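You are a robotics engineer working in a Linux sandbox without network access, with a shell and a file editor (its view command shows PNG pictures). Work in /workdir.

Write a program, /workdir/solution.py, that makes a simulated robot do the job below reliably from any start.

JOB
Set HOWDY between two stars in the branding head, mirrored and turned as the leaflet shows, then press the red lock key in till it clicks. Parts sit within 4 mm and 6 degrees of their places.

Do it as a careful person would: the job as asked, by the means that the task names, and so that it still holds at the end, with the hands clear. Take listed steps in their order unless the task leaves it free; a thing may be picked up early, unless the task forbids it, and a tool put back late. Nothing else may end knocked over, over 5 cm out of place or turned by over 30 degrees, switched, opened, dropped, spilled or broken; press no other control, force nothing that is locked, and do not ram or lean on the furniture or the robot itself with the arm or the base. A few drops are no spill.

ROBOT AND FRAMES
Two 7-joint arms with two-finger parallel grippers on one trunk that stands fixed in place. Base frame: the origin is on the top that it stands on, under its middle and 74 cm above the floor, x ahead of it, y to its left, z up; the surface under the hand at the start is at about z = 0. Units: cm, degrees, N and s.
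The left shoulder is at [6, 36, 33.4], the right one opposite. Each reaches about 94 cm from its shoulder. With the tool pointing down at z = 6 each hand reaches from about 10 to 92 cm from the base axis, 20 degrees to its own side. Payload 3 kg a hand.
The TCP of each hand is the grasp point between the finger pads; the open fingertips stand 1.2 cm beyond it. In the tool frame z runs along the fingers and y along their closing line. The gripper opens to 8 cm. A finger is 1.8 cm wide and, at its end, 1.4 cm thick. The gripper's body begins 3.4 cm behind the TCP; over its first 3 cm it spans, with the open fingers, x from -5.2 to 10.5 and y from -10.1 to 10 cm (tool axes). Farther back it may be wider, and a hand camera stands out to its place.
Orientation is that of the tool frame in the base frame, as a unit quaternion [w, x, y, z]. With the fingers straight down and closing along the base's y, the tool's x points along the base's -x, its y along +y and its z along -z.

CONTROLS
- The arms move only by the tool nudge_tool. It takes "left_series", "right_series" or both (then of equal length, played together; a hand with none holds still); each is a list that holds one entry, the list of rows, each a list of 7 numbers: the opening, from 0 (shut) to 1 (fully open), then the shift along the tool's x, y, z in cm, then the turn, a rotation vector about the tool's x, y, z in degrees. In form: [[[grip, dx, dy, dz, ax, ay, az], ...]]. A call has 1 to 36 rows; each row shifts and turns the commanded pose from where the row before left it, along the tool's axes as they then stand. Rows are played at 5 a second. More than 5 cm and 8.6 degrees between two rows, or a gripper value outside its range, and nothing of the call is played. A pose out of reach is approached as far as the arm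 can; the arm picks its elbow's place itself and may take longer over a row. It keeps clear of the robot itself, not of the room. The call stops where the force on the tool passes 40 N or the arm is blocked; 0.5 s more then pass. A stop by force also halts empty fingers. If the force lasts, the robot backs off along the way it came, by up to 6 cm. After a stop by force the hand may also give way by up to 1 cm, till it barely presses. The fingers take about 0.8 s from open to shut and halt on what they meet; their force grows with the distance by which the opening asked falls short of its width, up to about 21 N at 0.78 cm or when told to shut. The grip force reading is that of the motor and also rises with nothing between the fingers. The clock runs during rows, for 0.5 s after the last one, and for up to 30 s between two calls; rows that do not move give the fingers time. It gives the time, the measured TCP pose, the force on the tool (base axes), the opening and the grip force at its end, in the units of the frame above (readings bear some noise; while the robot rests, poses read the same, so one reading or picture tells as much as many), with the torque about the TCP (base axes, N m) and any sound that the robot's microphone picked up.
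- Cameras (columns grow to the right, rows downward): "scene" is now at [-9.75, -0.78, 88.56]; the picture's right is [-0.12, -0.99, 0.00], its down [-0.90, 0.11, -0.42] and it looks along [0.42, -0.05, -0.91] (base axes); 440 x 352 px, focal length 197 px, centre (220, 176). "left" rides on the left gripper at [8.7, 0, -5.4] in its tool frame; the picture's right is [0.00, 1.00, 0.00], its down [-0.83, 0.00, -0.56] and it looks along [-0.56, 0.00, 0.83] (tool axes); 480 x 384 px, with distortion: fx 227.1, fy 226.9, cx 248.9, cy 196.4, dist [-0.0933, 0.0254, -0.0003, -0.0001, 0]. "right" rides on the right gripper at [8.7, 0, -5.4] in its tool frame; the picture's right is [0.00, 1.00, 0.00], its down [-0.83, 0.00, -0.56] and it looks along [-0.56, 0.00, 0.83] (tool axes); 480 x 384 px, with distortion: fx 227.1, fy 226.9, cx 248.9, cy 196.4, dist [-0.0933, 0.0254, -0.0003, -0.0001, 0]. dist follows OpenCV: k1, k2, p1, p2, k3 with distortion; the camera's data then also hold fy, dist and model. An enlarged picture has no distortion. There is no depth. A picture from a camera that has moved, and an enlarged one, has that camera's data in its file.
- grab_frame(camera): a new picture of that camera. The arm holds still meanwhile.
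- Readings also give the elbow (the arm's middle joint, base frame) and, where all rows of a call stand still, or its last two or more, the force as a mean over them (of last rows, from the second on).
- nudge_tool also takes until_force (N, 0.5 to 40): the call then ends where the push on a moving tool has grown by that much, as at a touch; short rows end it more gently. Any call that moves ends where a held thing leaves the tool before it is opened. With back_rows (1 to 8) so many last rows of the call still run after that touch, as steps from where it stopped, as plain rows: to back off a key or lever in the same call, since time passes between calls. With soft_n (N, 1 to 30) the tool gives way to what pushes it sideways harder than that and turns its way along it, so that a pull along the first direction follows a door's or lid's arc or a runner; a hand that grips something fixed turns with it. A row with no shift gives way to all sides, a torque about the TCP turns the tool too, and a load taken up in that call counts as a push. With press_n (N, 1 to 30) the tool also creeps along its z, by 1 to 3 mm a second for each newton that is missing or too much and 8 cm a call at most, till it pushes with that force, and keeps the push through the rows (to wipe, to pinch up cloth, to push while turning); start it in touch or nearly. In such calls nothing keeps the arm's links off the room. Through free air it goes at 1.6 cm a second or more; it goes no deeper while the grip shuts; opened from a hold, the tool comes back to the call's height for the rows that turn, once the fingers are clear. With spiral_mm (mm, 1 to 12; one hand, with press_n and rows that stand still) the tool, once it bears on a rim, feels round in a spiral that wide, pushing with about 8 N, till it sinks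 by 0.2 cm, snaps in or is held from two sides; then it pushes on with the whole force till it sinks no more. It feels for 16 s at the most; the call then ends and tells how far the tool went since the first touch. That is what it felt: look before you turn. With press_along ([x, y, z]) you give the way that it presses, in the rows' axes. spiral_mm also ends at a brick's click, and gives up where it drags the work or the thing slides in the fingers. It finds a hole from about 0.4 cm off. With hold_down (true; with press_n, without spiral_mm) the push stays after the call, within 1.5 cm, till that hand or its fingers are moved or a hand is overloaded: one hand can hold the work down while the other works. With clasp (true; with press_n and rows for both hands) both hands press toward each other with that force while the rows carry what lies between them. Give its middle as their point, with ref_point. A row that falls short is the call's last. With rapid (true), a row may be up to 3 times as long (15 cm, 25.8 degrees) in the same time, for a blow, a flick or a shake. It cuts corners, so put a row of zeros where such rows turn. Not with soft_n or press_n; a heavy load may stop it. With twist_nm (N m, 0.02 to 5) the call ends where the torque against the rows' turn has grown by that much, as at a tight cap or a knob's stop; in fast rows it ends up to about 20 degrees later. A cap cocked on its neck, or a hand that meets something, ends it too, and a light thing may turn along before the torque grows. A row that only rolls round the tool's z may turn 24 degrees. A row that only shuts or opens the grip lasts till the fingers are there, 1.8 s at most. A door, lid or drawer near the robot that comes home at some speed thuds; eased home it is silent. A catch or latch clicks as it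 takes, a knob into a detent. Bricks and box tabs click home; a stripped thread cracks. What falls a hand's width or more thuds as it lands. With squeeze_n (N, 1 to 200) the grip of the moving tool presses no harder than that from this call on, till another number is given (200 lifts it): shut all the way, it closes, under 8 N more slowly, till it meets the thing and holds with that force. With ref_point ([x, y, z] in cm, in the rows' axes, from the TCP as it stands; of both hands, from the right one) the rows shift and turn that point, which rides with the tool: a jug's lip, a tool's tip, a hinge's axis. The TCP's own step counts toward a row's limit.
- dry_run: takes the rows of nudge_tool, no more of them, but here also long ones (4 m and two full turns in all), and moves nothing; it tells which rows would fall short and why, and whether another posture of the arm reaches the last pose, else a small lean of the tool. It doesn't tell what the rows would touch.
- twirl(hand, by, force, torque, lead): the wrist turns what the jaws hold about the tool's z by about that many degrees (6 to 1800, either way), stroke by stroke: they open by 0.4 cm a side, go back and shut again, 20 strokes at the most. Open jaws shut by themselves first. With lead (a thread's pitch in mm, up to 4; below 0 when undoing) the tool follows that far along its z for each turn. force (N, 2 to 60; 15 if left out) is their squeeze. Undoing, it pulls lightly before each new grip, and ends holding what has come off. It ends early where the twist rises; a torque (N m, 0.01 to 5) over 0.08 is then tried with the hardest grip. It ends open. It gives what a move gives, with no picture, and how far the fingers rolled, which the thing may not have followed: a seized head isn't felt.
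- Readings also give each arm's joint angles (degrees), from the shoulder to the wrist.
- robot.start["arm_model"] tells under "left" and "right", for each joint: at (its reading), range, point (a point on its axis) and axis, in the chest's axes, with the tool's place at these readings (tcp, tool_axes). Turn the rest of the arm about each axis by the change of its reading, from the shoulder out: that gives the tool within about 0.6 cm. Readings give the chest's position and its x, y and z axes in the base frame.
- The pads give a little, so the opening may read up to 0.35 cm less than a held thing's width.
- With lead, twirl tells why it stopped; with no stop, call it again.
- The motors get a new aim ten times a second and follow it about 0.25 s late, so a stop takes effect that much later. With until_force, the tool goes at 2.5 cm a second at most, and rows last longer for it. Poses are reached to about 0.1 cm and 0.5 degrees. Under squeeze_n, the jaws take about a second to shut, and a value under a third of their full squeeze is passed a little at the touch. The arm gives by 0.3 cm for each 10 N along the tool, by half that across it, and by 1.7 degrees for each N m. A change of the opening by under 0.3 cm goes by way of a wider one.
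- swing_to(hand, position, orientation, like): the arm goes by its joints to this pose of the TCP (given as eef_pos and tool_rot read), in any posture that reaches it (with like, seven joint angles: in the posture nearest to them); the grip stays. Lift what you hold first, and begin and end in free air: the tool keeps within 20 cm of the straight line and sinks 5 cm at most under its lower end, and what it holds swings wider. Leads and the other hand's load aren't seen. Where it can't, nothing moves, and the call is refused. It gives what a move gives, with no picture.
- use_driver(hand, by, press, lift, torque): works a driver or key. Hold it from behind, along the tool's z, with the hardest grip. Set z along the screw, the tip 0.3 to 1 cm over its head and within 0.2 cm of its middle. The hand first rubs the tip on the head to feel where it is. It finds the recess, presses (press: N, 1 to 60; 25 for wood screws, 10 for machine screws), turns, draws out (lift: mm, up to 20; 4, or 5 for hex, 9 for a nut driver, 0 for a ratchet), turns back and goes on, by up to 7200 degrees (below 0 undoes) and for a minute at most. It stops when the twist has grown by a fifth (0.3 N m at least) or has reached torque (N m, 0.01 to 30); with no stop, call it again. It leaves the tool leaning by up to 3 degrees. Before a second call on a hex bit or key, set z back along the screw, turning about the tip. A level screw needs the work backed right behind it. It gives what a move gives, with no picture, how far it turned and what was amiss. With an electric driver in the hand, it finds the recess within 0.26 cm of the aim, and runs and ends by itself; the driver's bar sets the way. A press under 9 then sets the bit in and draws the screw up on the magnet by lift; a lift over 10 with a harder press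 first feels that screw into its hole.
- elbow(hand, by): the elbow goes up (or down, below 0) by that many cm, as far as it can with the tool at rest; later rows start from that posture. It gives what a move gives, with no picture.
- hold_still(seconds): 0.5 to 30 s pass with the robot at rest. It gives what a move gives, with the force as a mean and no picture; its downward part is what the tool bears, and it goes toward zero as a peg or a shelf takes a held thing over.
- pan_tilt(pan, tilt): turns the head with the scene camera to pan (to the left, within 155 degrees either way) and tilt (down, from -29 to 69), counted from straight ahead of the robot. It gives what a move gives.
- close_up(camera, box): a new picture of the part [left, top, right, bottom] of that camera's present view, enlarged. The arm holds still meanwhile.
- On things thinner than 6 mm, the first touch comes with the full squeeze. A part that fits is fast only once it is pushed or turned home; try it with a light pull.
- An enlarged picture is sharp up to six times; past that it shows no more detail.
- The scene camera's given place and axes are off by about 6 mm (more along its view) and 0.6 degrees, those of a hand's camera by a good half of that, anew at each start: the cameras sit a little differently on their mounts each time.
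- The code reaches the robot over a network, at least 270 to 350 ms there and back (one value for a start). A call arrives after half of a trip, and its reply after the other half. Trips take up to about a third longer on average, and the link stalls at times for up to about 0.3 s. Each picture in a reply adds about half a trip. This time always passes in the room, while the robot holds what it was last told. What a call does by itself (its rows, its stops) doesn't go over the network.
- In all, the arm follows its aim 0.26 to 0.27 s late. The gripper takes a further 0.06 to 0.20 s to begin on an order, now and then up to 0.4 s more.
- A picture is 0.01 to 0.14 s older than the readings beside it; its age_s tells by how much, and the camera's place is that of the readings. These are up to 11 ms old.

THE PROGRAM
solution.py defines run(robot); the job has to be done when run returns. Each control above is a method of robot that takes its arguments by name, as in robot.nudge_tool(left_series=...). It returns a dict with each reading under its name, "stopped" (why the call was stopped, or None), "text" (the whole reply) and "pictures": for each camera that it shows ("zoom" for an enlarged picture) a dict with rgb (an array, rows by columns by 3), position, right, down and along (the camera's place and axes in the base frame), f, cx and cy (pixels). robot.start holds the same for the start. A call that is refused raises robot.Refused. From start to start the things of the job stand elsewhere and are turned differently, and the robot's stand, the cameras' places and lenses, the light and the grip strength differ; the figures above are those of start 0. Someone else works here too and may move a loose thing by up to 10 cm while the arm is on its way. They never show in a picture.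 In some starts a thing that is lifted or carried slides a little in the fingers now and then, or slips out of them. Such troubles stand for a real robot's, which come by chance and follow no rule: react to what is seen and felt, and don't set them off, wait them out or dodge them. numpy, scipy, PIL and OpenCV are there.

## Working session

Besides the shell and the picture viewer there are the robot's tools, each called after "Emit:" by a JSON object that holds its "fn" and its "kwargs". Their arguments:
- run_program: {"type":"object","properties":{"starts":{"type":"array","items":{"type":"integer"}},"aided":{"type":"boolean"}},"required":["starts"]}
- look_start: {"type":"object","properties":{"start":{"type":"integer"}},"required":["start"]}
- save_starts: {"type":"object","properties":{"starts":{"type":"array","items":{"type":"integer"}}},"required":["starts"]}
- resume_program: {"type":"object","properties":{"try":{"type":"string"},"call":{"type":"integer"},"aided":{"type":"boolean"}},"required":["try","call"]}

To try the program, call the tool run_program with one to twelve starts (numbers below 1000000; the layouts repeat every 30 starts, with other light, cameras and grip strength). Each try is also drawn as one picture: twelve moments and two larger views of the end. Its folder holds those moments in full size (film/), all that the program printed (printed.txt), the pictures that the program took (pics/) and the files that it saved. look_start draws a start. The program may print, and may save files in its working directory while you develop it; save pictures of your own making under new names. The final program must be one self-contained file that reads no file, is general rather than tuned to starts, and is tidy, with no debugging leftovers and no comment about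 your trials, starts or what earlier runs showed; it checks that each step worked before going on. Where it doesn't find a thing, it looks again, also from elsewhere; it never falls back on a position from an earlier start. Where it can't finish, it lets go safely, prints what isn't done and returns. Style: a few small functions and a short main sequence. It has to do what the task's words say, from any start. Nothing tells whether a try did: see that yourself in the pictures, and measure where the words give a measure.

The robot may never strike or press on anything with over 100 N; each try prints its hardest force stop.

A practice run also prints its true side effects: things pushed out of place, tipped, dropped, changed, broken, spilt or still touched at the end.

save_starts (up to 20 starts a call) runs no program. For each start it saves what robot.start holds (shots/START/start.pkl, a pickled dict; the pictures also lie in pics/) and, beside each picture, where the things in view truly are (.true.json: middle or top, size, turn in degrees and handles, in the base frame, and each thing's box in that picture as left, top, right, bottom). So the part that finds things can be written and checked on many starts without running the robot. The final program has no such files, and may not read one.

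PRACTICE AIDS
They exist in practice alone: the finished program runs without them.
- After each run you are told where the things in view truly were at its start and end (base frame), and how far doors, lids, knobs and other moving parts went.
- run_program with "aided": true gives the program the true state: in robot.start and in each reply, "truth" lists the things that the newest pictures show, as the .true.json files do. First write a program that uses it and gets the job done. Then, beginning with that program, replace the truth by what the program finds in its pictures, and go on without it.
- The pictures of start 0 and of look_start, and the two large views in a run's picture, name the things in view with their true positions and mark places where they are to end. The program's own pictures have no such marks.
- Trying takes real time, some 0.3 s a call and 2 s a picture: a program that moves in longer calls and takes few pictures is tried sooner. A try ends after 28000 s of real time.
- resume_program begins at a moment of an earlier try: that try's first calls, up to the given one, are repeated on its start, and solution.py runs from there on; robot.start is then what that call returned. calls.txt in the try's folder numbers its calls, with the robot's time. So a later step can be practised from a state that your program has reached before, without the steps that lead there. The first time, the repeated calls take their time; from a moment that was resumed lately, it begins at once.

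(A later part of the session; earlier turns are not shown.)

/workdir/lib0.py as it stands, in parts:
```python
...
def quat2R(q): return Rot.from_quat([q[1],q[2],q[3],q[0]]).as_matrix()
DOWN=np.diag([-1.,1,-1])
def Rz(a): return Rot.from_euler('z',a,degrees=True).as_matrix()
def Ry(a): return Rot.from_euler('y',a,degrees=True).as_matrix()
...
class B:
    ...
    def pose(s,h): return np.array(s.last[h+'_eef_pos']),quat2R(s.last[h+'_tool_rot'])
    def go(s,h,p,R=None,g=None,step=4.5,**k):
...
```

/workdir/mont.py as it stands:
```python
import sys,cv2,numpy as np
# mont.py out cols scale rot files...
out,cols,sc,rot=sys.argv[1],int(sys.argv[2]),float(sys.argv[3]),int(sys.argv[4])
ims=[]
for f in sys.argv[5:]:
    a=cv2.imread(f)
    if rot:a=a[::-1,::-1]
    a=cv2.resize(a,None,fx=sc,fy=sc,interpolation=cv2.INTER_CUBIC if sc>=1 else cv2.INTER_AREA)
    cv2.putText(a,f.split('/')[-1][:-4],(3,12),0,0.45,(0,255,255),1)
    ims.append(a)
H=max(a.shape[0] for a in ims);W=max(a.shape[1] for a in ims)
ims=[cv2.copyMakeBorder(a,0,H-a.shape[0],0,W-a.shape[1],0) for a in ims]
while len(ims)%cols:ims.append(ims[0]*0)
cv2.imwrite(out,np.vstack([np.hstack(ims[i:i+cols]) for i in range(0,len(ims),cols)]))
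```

View /workdir/pics/a.png

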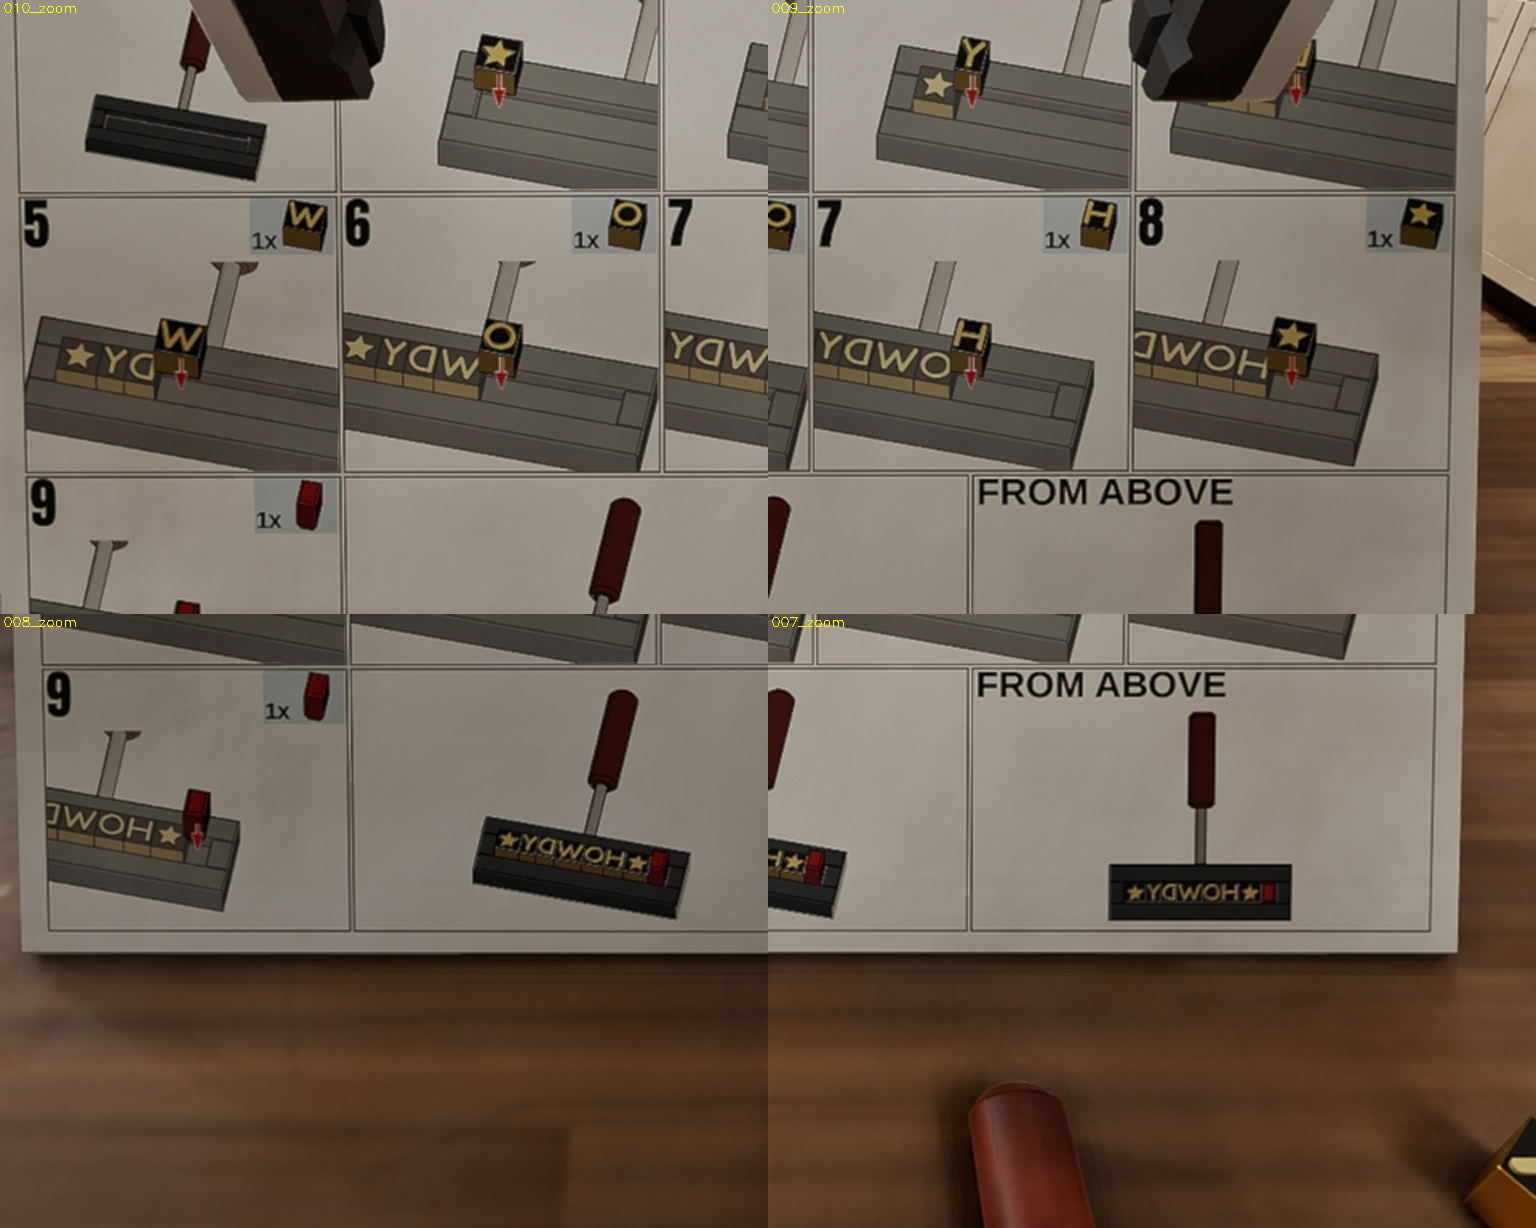

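View /workdir/pics/b.png

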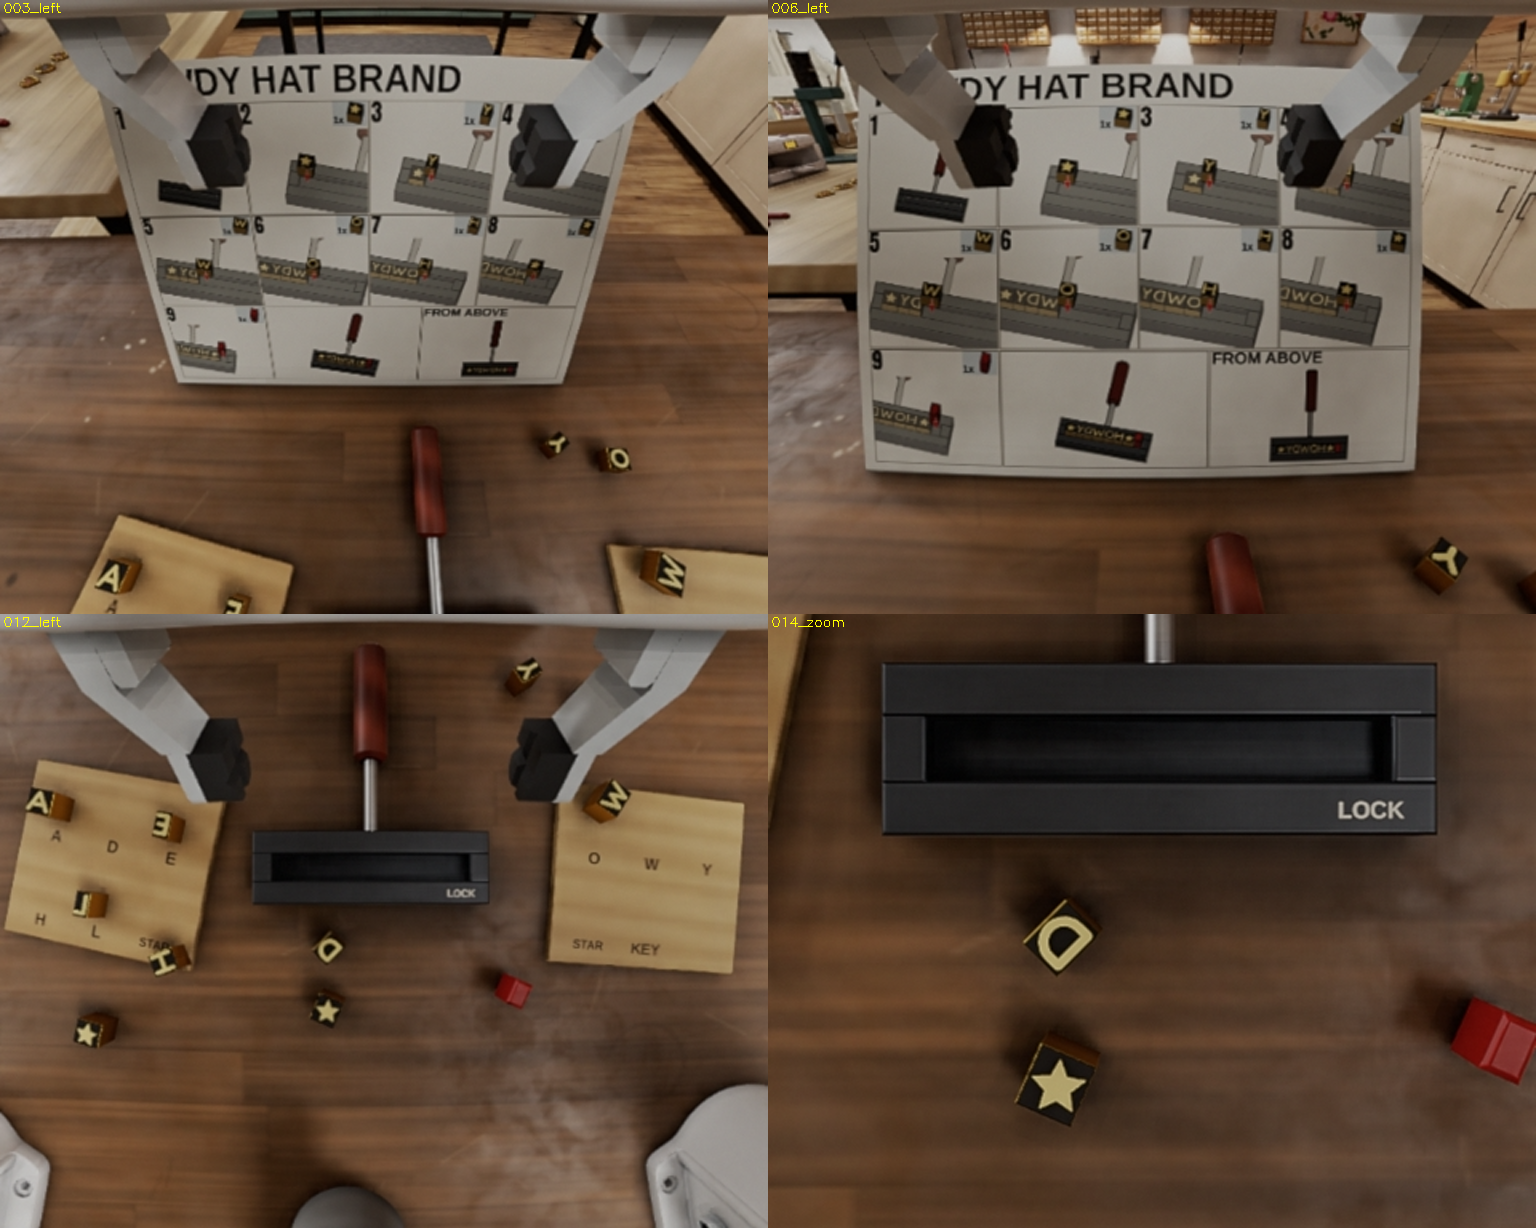

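```bash
cd /workdir; cat >> lib0.py <<'E'
CAM_P=np.array([8.7,0,-5.4]); CAM_A=np.array([-0.5614,0,0.8276])
def project(c,P):
    d=np.asarray(P,float)-c['position']; z=d@c['along']; x=d@c['right']/z; y=d@c['down']/z
    if 'dist' in c:
        k1,k2,p1,p2,k3=c['dist']; r2=x*x+y*y; k=1+k1*r2+k2*r2*r2
        x,y=x*k+2*p1*x*y+p2*(r2+2*x*x),y*k+p1*(r2+2*y*y)+2*p2*x*y
    return np.stack([c['cx']+c['f']*x,c['cy']+c.get('fy',c['f'])*y],-1)
def camnow(b,h):
    p,R=b.pose(h); c=dict(b.r.start['pictures'][h]); R0=quat2R(b.r.start[h+'_tool_rot']); p0=np.array(b.r.start[h+'_eef_pos'])
    M=R@R0.T
    c['position']=p+M@(c['position']-p0)
    for k in('right','down','along'):c[k]=M@c[k]
    return c
def zoom(b,h,P,size):
    c=camnow(b,h); u=project(c,P); w=size/2*c['f']/((np.array(P)-c['position'])@c['along'])
    box=[int(max(0,u[0]-w)),int(max(0,u[1]-w*.8)),int(min(480,u[0]+w)),int(min(384,u[1]+w*.8))]
    r=b.r.close_up(camera=h,box=box); print('zoom',box,r['text']); return r
def aim(b,h,P,R,d):
    return b.go(h,np.array(P)-R@(CAM_P+CAM_A*d),R)
E
cat lib0.py > solution.py; cat >> solution.py <<'E'
def run(robot):
    b=B(robot)
    b.go('right',[40,-40,33],DOWN)
    b.go('left',[45,3,28],DOWN)
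    aim(b,'left',[32.2,-2,2.7],Ry(34)@DOWN,20)
    zoom(b,'left',[32.2,-2,2.7],20)
    zoom(b,'left',[32.2,-9,2.7],6)
    zoom(b,'left',[32.2,5,2.7],6)
    aim(b,'left',[32.2,-2,2.7],DOWN,18)
    zoom(b,'left',[32.2,-9,2.7],6)
    zoom(b,'left',[32.2,5,2.7],6)
    aim(b,'left',[32.2,5,2.7],Rz(60)@DOWN,18)
    zoom(b,'left',[32.2,5,2.7],6)
    b.go('left',[35,10,20],DOWN)
    aim(b,'left',[32.2,-9,2.7],Rz(-80)@DOWN,18)
    zoom(b,'left',[32.2,-9,2.7],6)
    aim(b,'left',[22.5,-13.1,1.7],Rz(-80)@Ry(-20)@DOWN,20)
    zoom(b,'left',[22.5,-13.1,1.7],6)
    aim(b,'left',[25.8,1.2,1.2],Rz(-80)@Ry(-20)@DOWN,20)
    zoom(b,'left',[25.8,1.2,1.2],5)
    zoom(b,'left',[21,1.4,1.2],5)
    b.go('left',[40,20,25],DOWN)
    b.go('left',[40,15,25],Rz(-90)@Ry(-50)@DOWN)
    b.go('right',[40,-15,25],DOWN)
    robot.grab_frame(camera='left')
    zoom(b,'left',[40,-15,30],26)
    zoom(b,'left',[40,-15,26],10)
E
```

```text
(no output)
```

Emit:
{"fn": "run_program", "kwargs": {"starts": [0], "aided": true}}

```text
start 0: the program ran to its end; ended at 36 s after 25 calls; force stops 0; side effects: none; picture: runs/005_start0/film.png
truly, at the start (base frame, cm): branding head middle [39.6, -2.0, 1.4], turned -90.0 degrees; star type middle [21.0, 1.4, 1.2], turned -24.0 degrees; letter y type middle [48.1, -14.7, 1.2], turned 34.0 degrees; letter w type middle [37.5, -20.9, 2.0], turned -34.0 degrees; letter o type middle [46.4, -20.3, 1.2], turned 174.0 degrees; star type middle [18.9, 20.8, 1.2], turned -105.0 degrees; howdy hat brand leaflet middle [64.4, 3.4, 13.3], turned -90.0 degrees; type board middle [31.4, -25.6, 0.4], turned -95.0 degrees; type board middle [32.8, 19.7, 0.4], turned -102.0 degrees
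truly, at the end (base frame, cm): branding head middle [39.6, -2.0, 1.4], turned -90.0 degrees; star type middle [21.0, 1.4, 1.2], turned -24.0 degrees; letter y type middle [48.1, -14.7, 1.2], turned 34.0 degrees; letter d type middle [25.8, 1.2, 1.2], turned -135.0 degrees; letter w type middle [37.5, -20.9, 2.0], turned -34.0 degrees; letter o type middle [46.4, -20.3, 1.2], turned 174.0 degrees; star type middle [18.9, 20.8, 1.2], turned -105.0 degrees; lock key middle [22.5, -13.1, 1.7], turned 66.0 degrees; letter e type middle [35.3, 13.9, 2.0], turned -102.0 degrees; type board middle [32.8, 19.7, 0.4], turned -102.0 degrees; type board middle [31.4, -25.6, 0.4], turned -95.0 degrees; howdy hat brand leaflet middle [64.4, 3.4, 13.3], turned -90.0 degrees
right -> [ 40. -40.  33.] [40.19, -40.01, 33.03] None [-1.2, -37.1, -5.1, 153.6, -3.4, 63.4, -3.7] 2.3 []
left -> [45.  3. 28.] [44.92, 2.93, 28.08] None [27.0, -3.0, 13.3, 130.0, 0.7, 52.7, 40.0] 4.2 []
left -> [36.34 -2.   13.36] [36.35, -2.03, 13.35] None [27.5, 21.7, 16.8, 121.4, 18.9, 64.5, 31.9] 6.1 []
zoom [136, 105, 364, 287] 2.03 times; it has an f, cx and cy of its own
zoom [137, 169, 205, 224] 6.80 times; it has an f, cx and cy of its own
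zoom [295, 168, 363, 223] 6.79 times; it has an f, cx and cy of its own
left -> [30.79 -2.   12.2 ] [30.82, -2.0, 12.16] None [41.1, 7.7, 15.1, 146.2, -4.7, 26.6, 60.3] 9.8 []
zoom [123, 165, 199, 227] 6.01 times; it has an f, cx and cy of its own
zoom [299, 165, 375, 226] 6.03 times; it has an f, cx and cy of its own
left -> [31.5   3.78 12.2 ] [31.47, 3.89, 12.17] None [41.5, 1.7, 10.0, 154.7, -0.3, 23.4, 112.1] 13.2 []
zoom [211, 165, 287, 226] 6.27 times; it has an f, cx and cy of its own
left -> [35. 10. 20.] [34.95, 9.98, 19.99] None [40.5, -14.3, 1.5, 156.7, 0.4, 37.7, 41.3] 16.1 []
left -> [31.96 -7.62 12.2 ] [32.02, -7.65, 12.26] None [52.2, 14.1, 6.7, 136.0, -2.9, 30.0, -18.7] 19.0 []
zoom [212, 164, 288, 225] 6.27 times; it has an f, cx and cy of its own
left -> [21.43 -7.   11.31] [21.43, -7.01, 11.24] None [46.3, 10.6, 25.4, 156.6, 13.8, -6.3, -23.5] 21.1 []
zoom [215, 168, 284, 223] 6.94 times; it has an f, cx and cy of its own
left -> [24.73  7.3  10.81] [24.77, 7.18, 10.97] None [27.3, -1.4, 41.8, 162.1, 101.1, 4.8, -111.3] 24.1 []
zoom [221, 170, 278, 216] 8.31 times; it has an f, cx and cy of its own
zoom [164, 162, 224, 210] 7.83 times; it has an f, cx and cy of its own
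left -> [40. 20. 25.] [39.98, 20.0, 25.03] None [-18.9, -32.2, 45.5, 154.7, 28.0, 52.8, 4.1] 28.2 []
left -> [40. 15. 25.] [39.99, 15.08, 24.91] None [15.4, -20.0, 1.7, 159.3, 71.7, 51.4, -126.6] 31.7 []
right -> [ 40. -15.  25.] [39.94, -15.04, 24.9] None [13.4, -20.0, 18.7, 152.3, 8.6, 47.1, 25.2] 34.5 []
zoom [173, 206, 325, 328] 3.01 times; it has an f, cx and cy of its own
zoom [220, 220, 278, 267] 8.02 times; it has an f, cx and cy of its own
```

```bash
cd /workdir; P=runs/005_start0/pics; python3 mont.py pics/a.png 4 1 1 $(ls $P/*.png | grep -v 000_)
```

```text
(no output)
```

View /workdir/pics/a.png

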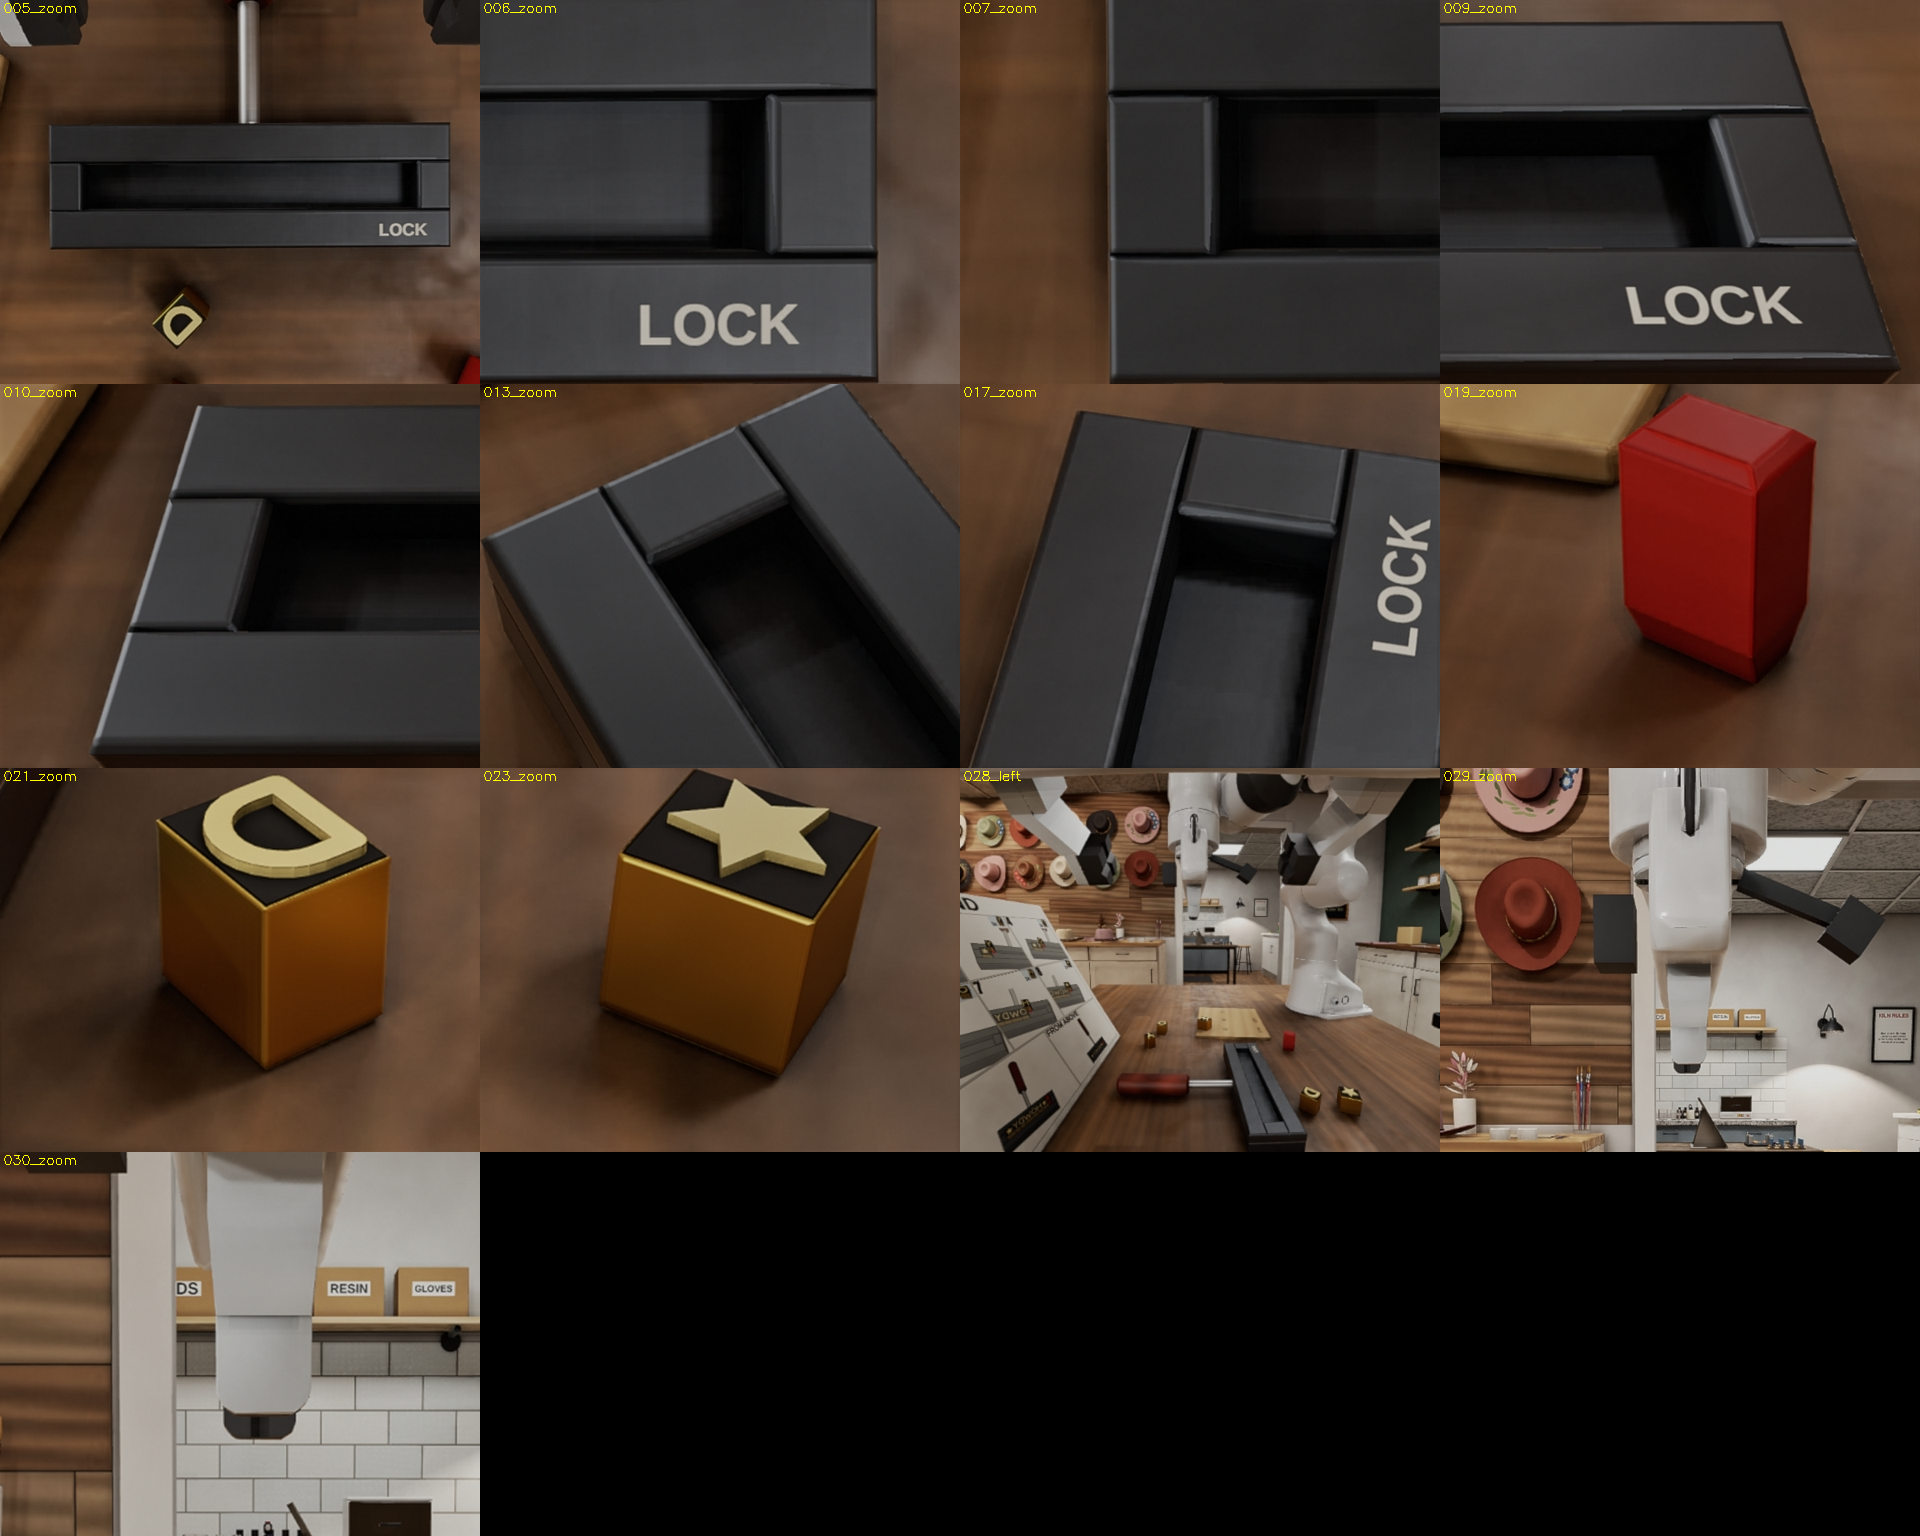

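```bash
cd /workdir; cat lib0.py > solution.py; cat >> solution.py <<'E'
import json
LOG=[];TR={}
def keep(b,h,r,tag):
    p=r['pictures'].get('zoom') or r['pictures'][h]
    LOG.append(dict(tag=tag,hand=h,pic=p,truth=r['truth'],tcp=b.pose(h),width=b.last[h+'_gripper_width']))
    for t in (r['truth']['things'] if isinstance(r['truth'],dict) else r['truth']):
        TR[(t['name'],tuple(np.round(np.array(t['centre'][:2])/1.5)))]=t
def run(robot):
    b=B(robot); S={'left':1,'right':-1}
    T=Ry(28)@DOWN
    for h in S:
        p,R=b.pose(h); b.go(h,[p[0],p[1],max(p[2],32)],DOWN)
    order=['left','right'] 
    for h in order: b.go(h,np.array([38,42*S[h],40])-T@CAM_P,T)
    for h in order:
        for y in (42,14):
            b.go(h,np.array([38,y*S[h],40])-T@CAM_P,T)
            keep(b,h,robot.grab_frame(camera=h),'wide')
            for x in (23,44): keep(b,h,zoom(b,h,[x,y*S[h],1],32),'tile')
        b.go(h,[36,48*S[h],32],DOWN)
    things=list(TR.values())
    head=[t for t in things if t['name']=='branding head'][0]
    a=head['yaw']; c=np.array(head['centre'])+Rz(a)@[0,-7.6,0]; c[2]=2.4; lock=c+Rz(a)@[6.8,-1.9,0]
    for h in S:
        s=S[h]
        for t in things:
            if not (t['name'].endswith('type') or t['name']=='lock key'):continue
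            if (t['centre'][1]>c[1])!=(s>0) or t['name'][7:9] in('a ','e ','l ') and np.random.rand()<.5:continue
            P=np.array(t['centre'])
            aim(b,h,P,Ry(30)@DOWN,28)
            keep(b,h,zoom(b,h,P,6.5),('top',t))
            aim(b,h,P,Rz(-50*s)@DOWN,30)
            keep(b,h,zoom(b,h,P,6.5),('obl',t))
        b.go(h,[38,20*s,25],DOWN)
        for yaw,tilt,off in [(0,34,(0,0)),(0,0,(0,0)),(-90,34,(0,0)),(-90,0,(0,0)),(-160,20,(0,0)),(-45,20,(9,0)),(-45,20,(0,9))]:
            aim(b,h,lock+np.r_[off,0],Rz(yaw*s)@Ry(tilt)@DOWN,24)
            keep(b,h,zoom(b,h,lock,6),('lock',head))
            if tilt==34: keep(b,h,zoom(b,h,c,22),('head',head))
        b.go(h,[36,48*s,32],DOWN)
    pickle.dump(dict(log=LOG,things=things,start={k:v for k,v in robot.start.items() if k!='truth'}),open('data.pkl','wb'))
E
```

```text
(no output)
```

Emit:
{"fn": "run_program", "kwargs": {"starts": [8,1], "aided": true}}

```text
start 8: the program ran to its end; ended at 142 s after 102 calls; force stops 0; side effects: none; picture: runs/006_start8/film.png
truly, at the start (base frame, cm): branding head middle [33.6, 8.2, 1.4], turned 2.0 degrees; star type middle [27.3, -22.3, 2.0], turned 8.0 degrees; letter y type middle [47.9, -19.6, 1.2], turned -113.0 degrees; letter w type middle [37.0, -21.7, 1.2], turned -24.0 degrees; letter o type middle [31.1, -5.4, 1.0], turned 162.0 degrees; letter h type middle [47.7, 27.5, 1.2], turned -6.0 degrees; star type middle [19.2, 25.1, 1.2], turned 61.0 degrees; lock key middle [24.1, -15.3, 2.5], turned -100.0 degrees; howdy hat brand leaflet middle [63.6, 2.5, 13.3], turned -95.0 degrees; type board middle [27.6, -15.9, 0.4], turned -100.0 degrees; letter a type middle [39.7, 34.8, 2.0], turned -97.0 degrees; type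 board middle [35.5, 30.0, 0.4], turned -97.0 degrees
truly, at the end (base frame, cm): branding head middle [33.6, 8.2, 1.4], turned 2.0 degrees; star type middle [27.3, -22.3, 2.0], turned 8.0 degrees; letter y type middle [47.9, -19.6, 1.2], turned -113.0 degrees; letter d type middle [34.7, 33.4, 2.0], turned 164.0 degrees; letter w type middle [37.0, -21.7, 1.2], turned -24.0 degrees; letter o type middle [31.1, -5.4, 1.0], turned 162.0 degrees; letter h type middle [47.7, 27.5, 1.2], turned -6.0 degrees; star type middle [19.2, 25.1, 1.2], turned 61.0 degrees; lock key middle [24.1, -15.3, 2.5], turned -100.0 degrees; gold wheel bead middle [31.0, 58.5, 1.5], turned -90.0 degrees; letter a type middle [39.7, 34.8, 2.0], turned -97.0 degrees; letter l type middle [31.9, 30.5, 2.0], turned -97.0 degrees; bead board middle [34.0, 64.0, 0.8], turned -90.0 degrees; type board middle [35.5, 30.0, 0.4], turned -97.0 degrees; letter e type middle [38.4, 24.5, 2.0], turned -97.0 degrees; sample hat pin middle [51.5, 75.5, 11.5], turned -90.0 degrees
171.2, 59.3, 72.5, -75.5] 101.5 []
zoom [223, 175, 273, 215] 9.57 times; it has an f, cx and cy of its own
right -> [33.91 -5.4  19.9 ] [33.74, -5.39, 19.78] None [-56.6, -54.2, 87.7, 131.2, 58.9, 98.9, -2.4] 104.6 []
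zoom [222, 176, 275, 219] 8.90 times; it has an f, cx and cy of its own
right -> [ 25.87 -11.64  20.43] [25.94, -11.79, 20.55] None [-11.5, -68.2, 69.2, 163.5, 64.0, 74.9, -45.8] 107.5 []
zoom [225, 176, 274, 216] 9.57 times; it has an f, cx and cy of its own
right -> [ 26.91 -15.3   21.4 ] [26.91, -15.13, 21.39] None [-39.3, -57.0, 71.4, 150.9, 52.8, 99.3, -9.1] 110.4 []
zoom [221, 175, 274, 217] 9.03 times; it has an f, cx and cy of its own
right -> [ 18.87 -21.54  21.93] [20.55, -20.42, 21.95] None [-11.4, -98.9, 63.5, 173.9, 62.1, 106.7, -47.2] 113.4 []
zoom [230, 176, 280, 216] 9.57 times; it has an f, cx and cy of its own
right -> [ 38. -20.  25.] [38.09, -19.88, 25.0] None [-44.4, -68.5, 67.1, 153.2, 60.2, 80.9, -19.5] 115.9 []
right -> [44.86 -1.06 17.06] [45.04, -1.25, 17.31] None [-86.3, -54.1, 107.0, 105.3, 57.1, 101.3, 0.5] 117.8 []
zoom [223, 172, 279, 217] 8.49 times; it has an f, cx and cy of its own
zoom [163, 47, 371, 213] 2.18 times; it has an f, cx and cy of its own
right -> [35.95 -1.06 16.86] [36.05, -0.98, 16.49] None [-42.1, -49.6, 92.3, 139.5, 62.8, 59.0, 7.0] 121.0 []
zoom [218, 174, 276, 220] 8.25 times; it has an f, cx and cy of its own
right -> [40.73  3.07 17.06] [40.27, 3.28, 16.98] None [-66.0, -49.3, 112.6, 109.8, 21.3, 76.9, -55.7] 124.8 []
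zoom [216, 172, 273, 217] 8.40 times; it has an f, cx and cy of its own
zoom [205, 127, 415, 295] 2.15 times; it has an f, cx and cy of its own
right -> [40.73 -5.83 16.86] [40.69, -5.71, 16.8] None [-51.8, -22.6, 95.7, 142.8, 36.0, 40.6, -74.3] 127.6 []
zoom [219, 172, 277, 218] 8.25 times; it has an f, cx and cy of its own
right -> [40.29 -0.9  17.62] [40.36, -1.14, 17.61] None [-47.4, -23.5, 99.6, 143.8, 8.6, 26.9, -113.3] 130.9 []
zoom [217, 174, 274, 220] 8.31 times; it has an f, cx and cy of its own
right -> [50.05 -0.73 17.62] [50.12, -0.68, 17.78] None [-84.5, -50.8, 111.0, 103.1, 40.6, 81.9, -33.2] 135.3 []
zoom [282, 109, 343, 158] 7.47 times; it has an f, cx and cy of its own
right -> [41.05  8.27 17.62] [40.63, 8.31, 17.6] None [-72.7, -49.4, 111.9, 103.7, 43.0, 82.9, -21.9] 137.2 []
zoom [152, 112, 212, 161] 7.48 times; it has an f, cx and cy of its own
right -> [ 36. -48.  32.] [36.19, -47.97, 32.0] None [-60.8, -49.2, 35.6, 155.8, 27.9, 70.2, -45.9] 141.4 []

start 1: the program ran to its end; ended at 128 s after 98 calls; force stops 0; side effects: none; picture: runs/006_start1/film.png
truly, at the start (base frame, cm): branding head middle [39.3, -2.0, 1.4], turned -95.0 degrees; letter o type middle [34.0, -37.9, 1.0], turned 113.0 degrees; letter h type middle [45.0, 16.8, 1.2], turned -49.0 degrees; howdy hat brand leaflet middle [64.0, -4.5, 13.3], turned -90.0 degrees; type board middle [27.9, -28.0, 0.4], turned -74.0 degrees; type board middle [32.4, 19.3, 0.4], turned -89.0 degrees
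truly, at the end (base frame, cm): branding head middle [39.3, -2.0, 1.4], turned -95.0 degrees; star type middle [21.9, 6.0, 1.2], turned 116.0 degrees; letter y type middle [27.6, -26.7, 2.0], turned -30.0 degrees; letter d type middle [17.3, 20.9, 1.2], turned 143.0 degrees; letter w type middle [26.2, -32.2, 2.0], turned -152.0 degrees; letter o type middle [34.0, -37.9, 1.0], turned 113.0 degrees; letter h type middle [45.0, 16.8, 1.2], turned -49.0 degrees; star type middle [33.3, 18.6, 2.0], turned 144.0 degrees; lock key middle [22.4, -27.9, 2.5], turned 5.0 degrees; red round bead middle [37.0, 51.2, 1.9], turned -90.0 degrees; gold wheel bead middle [31.0, 48.5, 1.5], turned -90.0 degrees; orange barrel bead middle [31.0, 54.0, 2.0], turned -90.0 degrees; teal barrel bead middle [37.0, 56.8, 2.0], turned -90.0 degrees; bead board middle [34.0, 54.0, 0.8], turned -90.0 degrees; sample hat pin middle [51.5, 65.5, 11.5], turned -90.0 degrees; type board middle [27.9, -28.0, 0.4], turned -74.0 degrees
57, 240] 9.55 times; it has an f, cx and cy of its own
right -> [ 25.21 -27.9   21.4 ] [28.74, -42.88, 20.62] None [-72.8, -98.7, 70.0, 173.4, 68.7, 100.9, -113.1] 104.5 []
zoom [337, 174, 389, 216] 8.60 times; it has an f, cx and cy of its own
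right -> [ 17.17 -34.14  21.93] [28.74, -42.88, 20.62] None [-72.8, -98.7, 70.0, 173.4, 68.7, 100.9, -113.1] 106.2 []
zoom [337, 174, 389, 216] 8.60 times; it has an f, cx and cy of its own
right -> [ 29.01 -32.2   20.9 ] [28.74, -42.79, 20.62] None [-72.5, -98.8, 70.0, 173.4, 68.7, 101.0, -112.4] 108.0 []
zoom [293, 168, 345, 210] 8.95 times; it has an f, cx and cy of its own
right -> [ 20.97 -38.44  21.43] [28.75, -42.79, 20.63] None [-72.6, -98.8, 70.0, 173.4, 68.7, 101.0, -112.4] 109.8 []
zoom [293, 168, 345, 210] 8.95 times; it has an f, cx and cy of its own
right -> [ 38. -20.  25.] [28.74, -42.79, 20.62] None [-72.6, -98.8, 70.0, 173.4, 68.7, 101.0, -112.4] 111.7 []
right -> [33.37 -7.95 17.06] [28.75, -42.79, 20.62] None [-72.6, -98.8, 70.0, 173.4, 68.7, 101.0, -112.4] 112.8 []
zoom [364, 271, 399, 299] 12.07 times; it has an f, cx and cy of its own
zoom [325, 257, 444, 352] 3.55 times; it has an f, cx and cy of its own
right -> [24.47 -7.95 16.86] [28.75, -42.79, 20.63] None [-72.6, -98.8, 70.0, 173.4, 68.7, 101.0, -112.4] 115.3 []
zoom [364, 270, 399, 299] 11.83 times; it has an f, cx and cy of its own
right -> [29.24 -3.82 17.06] [28.74, -42.79, 20.62] None [-72.6, -98.8, 70.0, 173.4, 68.7, 101.0, -112.4] 117.0 []
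zoom [364, 270, 400, 299] 11.75 times; it has an f, cx and cy of its own
zoom [325, 257, 444, 352] 3.55 times; it has an f, cx and cy of its own
right -> [ 29.24 -12.72  16.86] [28.74, -42.79, 20.62] None [-72.6, -98.8, 70.0, 173.4, 68.7, 101.0, -112.4] 119.4 []
zoom [364, 271, 399, 299] 12.07 times; it has an f, cx and cy of its own
right -> [28.81 -7.79 17.62] [28.75, -42.79, 20.63] None [-72.6, -98.8, 70.0, 173.4, 68.7, 101.0, -112.4] 121.3 []
zoom [364, 270, 399, 299] 11.83 times; it has an f, cx and cy of its own
right -> [38.57 -7.62 17.62] [28.75, -42.79, 20.63] None [-72.6, -98.8, 70.0, 173.4, 68.7, 101.0, -112.4] 122.9 []
zoom [364, 270, 399, 299] 11.83 times; it has an f, cx and cy of its own
right -> [29.57  1.38 17.62] [28.75, -42.79, 20.63] None [-72.6, -98.8, 70.0, 173.4, 68.7, 101.0, -112.4] 124.8 []
zoom [364, 270, 399, 299] 11.83 times; it has an f, cx and cy of its own
right -> [ 36. -48.  32.] [35.63, -47.77, 32.14] None [-93.6, -80.9, 54.2, 152.5, 53.7, 97.3, -71.2] 127.5 []
```

```bash
cd /workdir; ls runs runs/*start8; df -h . | tail -1
```

```text
runs:
002_start1
004_start0
005_start0
006_start1
006_start8

runs/006_start8:
calls.txt
data.pkl
film
film.png
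pics
printed.txt
solution.py
/dev/vda        252G  1.5G   80G   2% /
```

```bash
cd /workdir; cat > vis0.py <<'E'
import pickle,sys,numpy as np,cv2
from lib0 import *
def ortho(c,z,x0,x1,y0,y1,res):
    xs=np.arange(x1,x0,-1/res); ys=np.arange(y1,y0,-1/res)
    X,Y=np.meshgrid(xs,ys,indexing='ij'); u=project(c,np.dstack([X,Y,X*0+z])).astype('f4')
    return cv2.remap(c['rgb'],u[...,0],u[...,1],cv2.INTER_LINEAR)
def mosaic(d):
    m=None
    for e in d['log']:
        if e['tag']=='tile':
            o=ortho(e['pic'],1,8,60,-60,60,14)
            m=o if m is None else np.where((m.sum(2)==0)[...,None],o,m)
    return m
if __name__=='__main__':
    ds=[pickle.load(open(f,'rb')) for f in sys.argv[1:]]
    cv2.imwrite('pics/a.png',np.vstack([mosaic(d) for d in ds])[...,::-1])
    ims=[cv2.resize(e['pic']['rgb'],(240,192),interpolation=cv2.INTER_AREA) for d in ds for e in d['log'] if e['tag'][0] in('top','obl')]
    while len(ims)%8:ims.append(ims[0]*0)
    cv2.imwrite('pics/b.png',np.vstack([np.hstack(ims[i:i+8]) for i in range(0,len(ims),8)])[...,::-1])
E
python3 vis0.py runs/006_start8/data.pkl runs/006_start1/data.pkl
```

```text
(no output)
```

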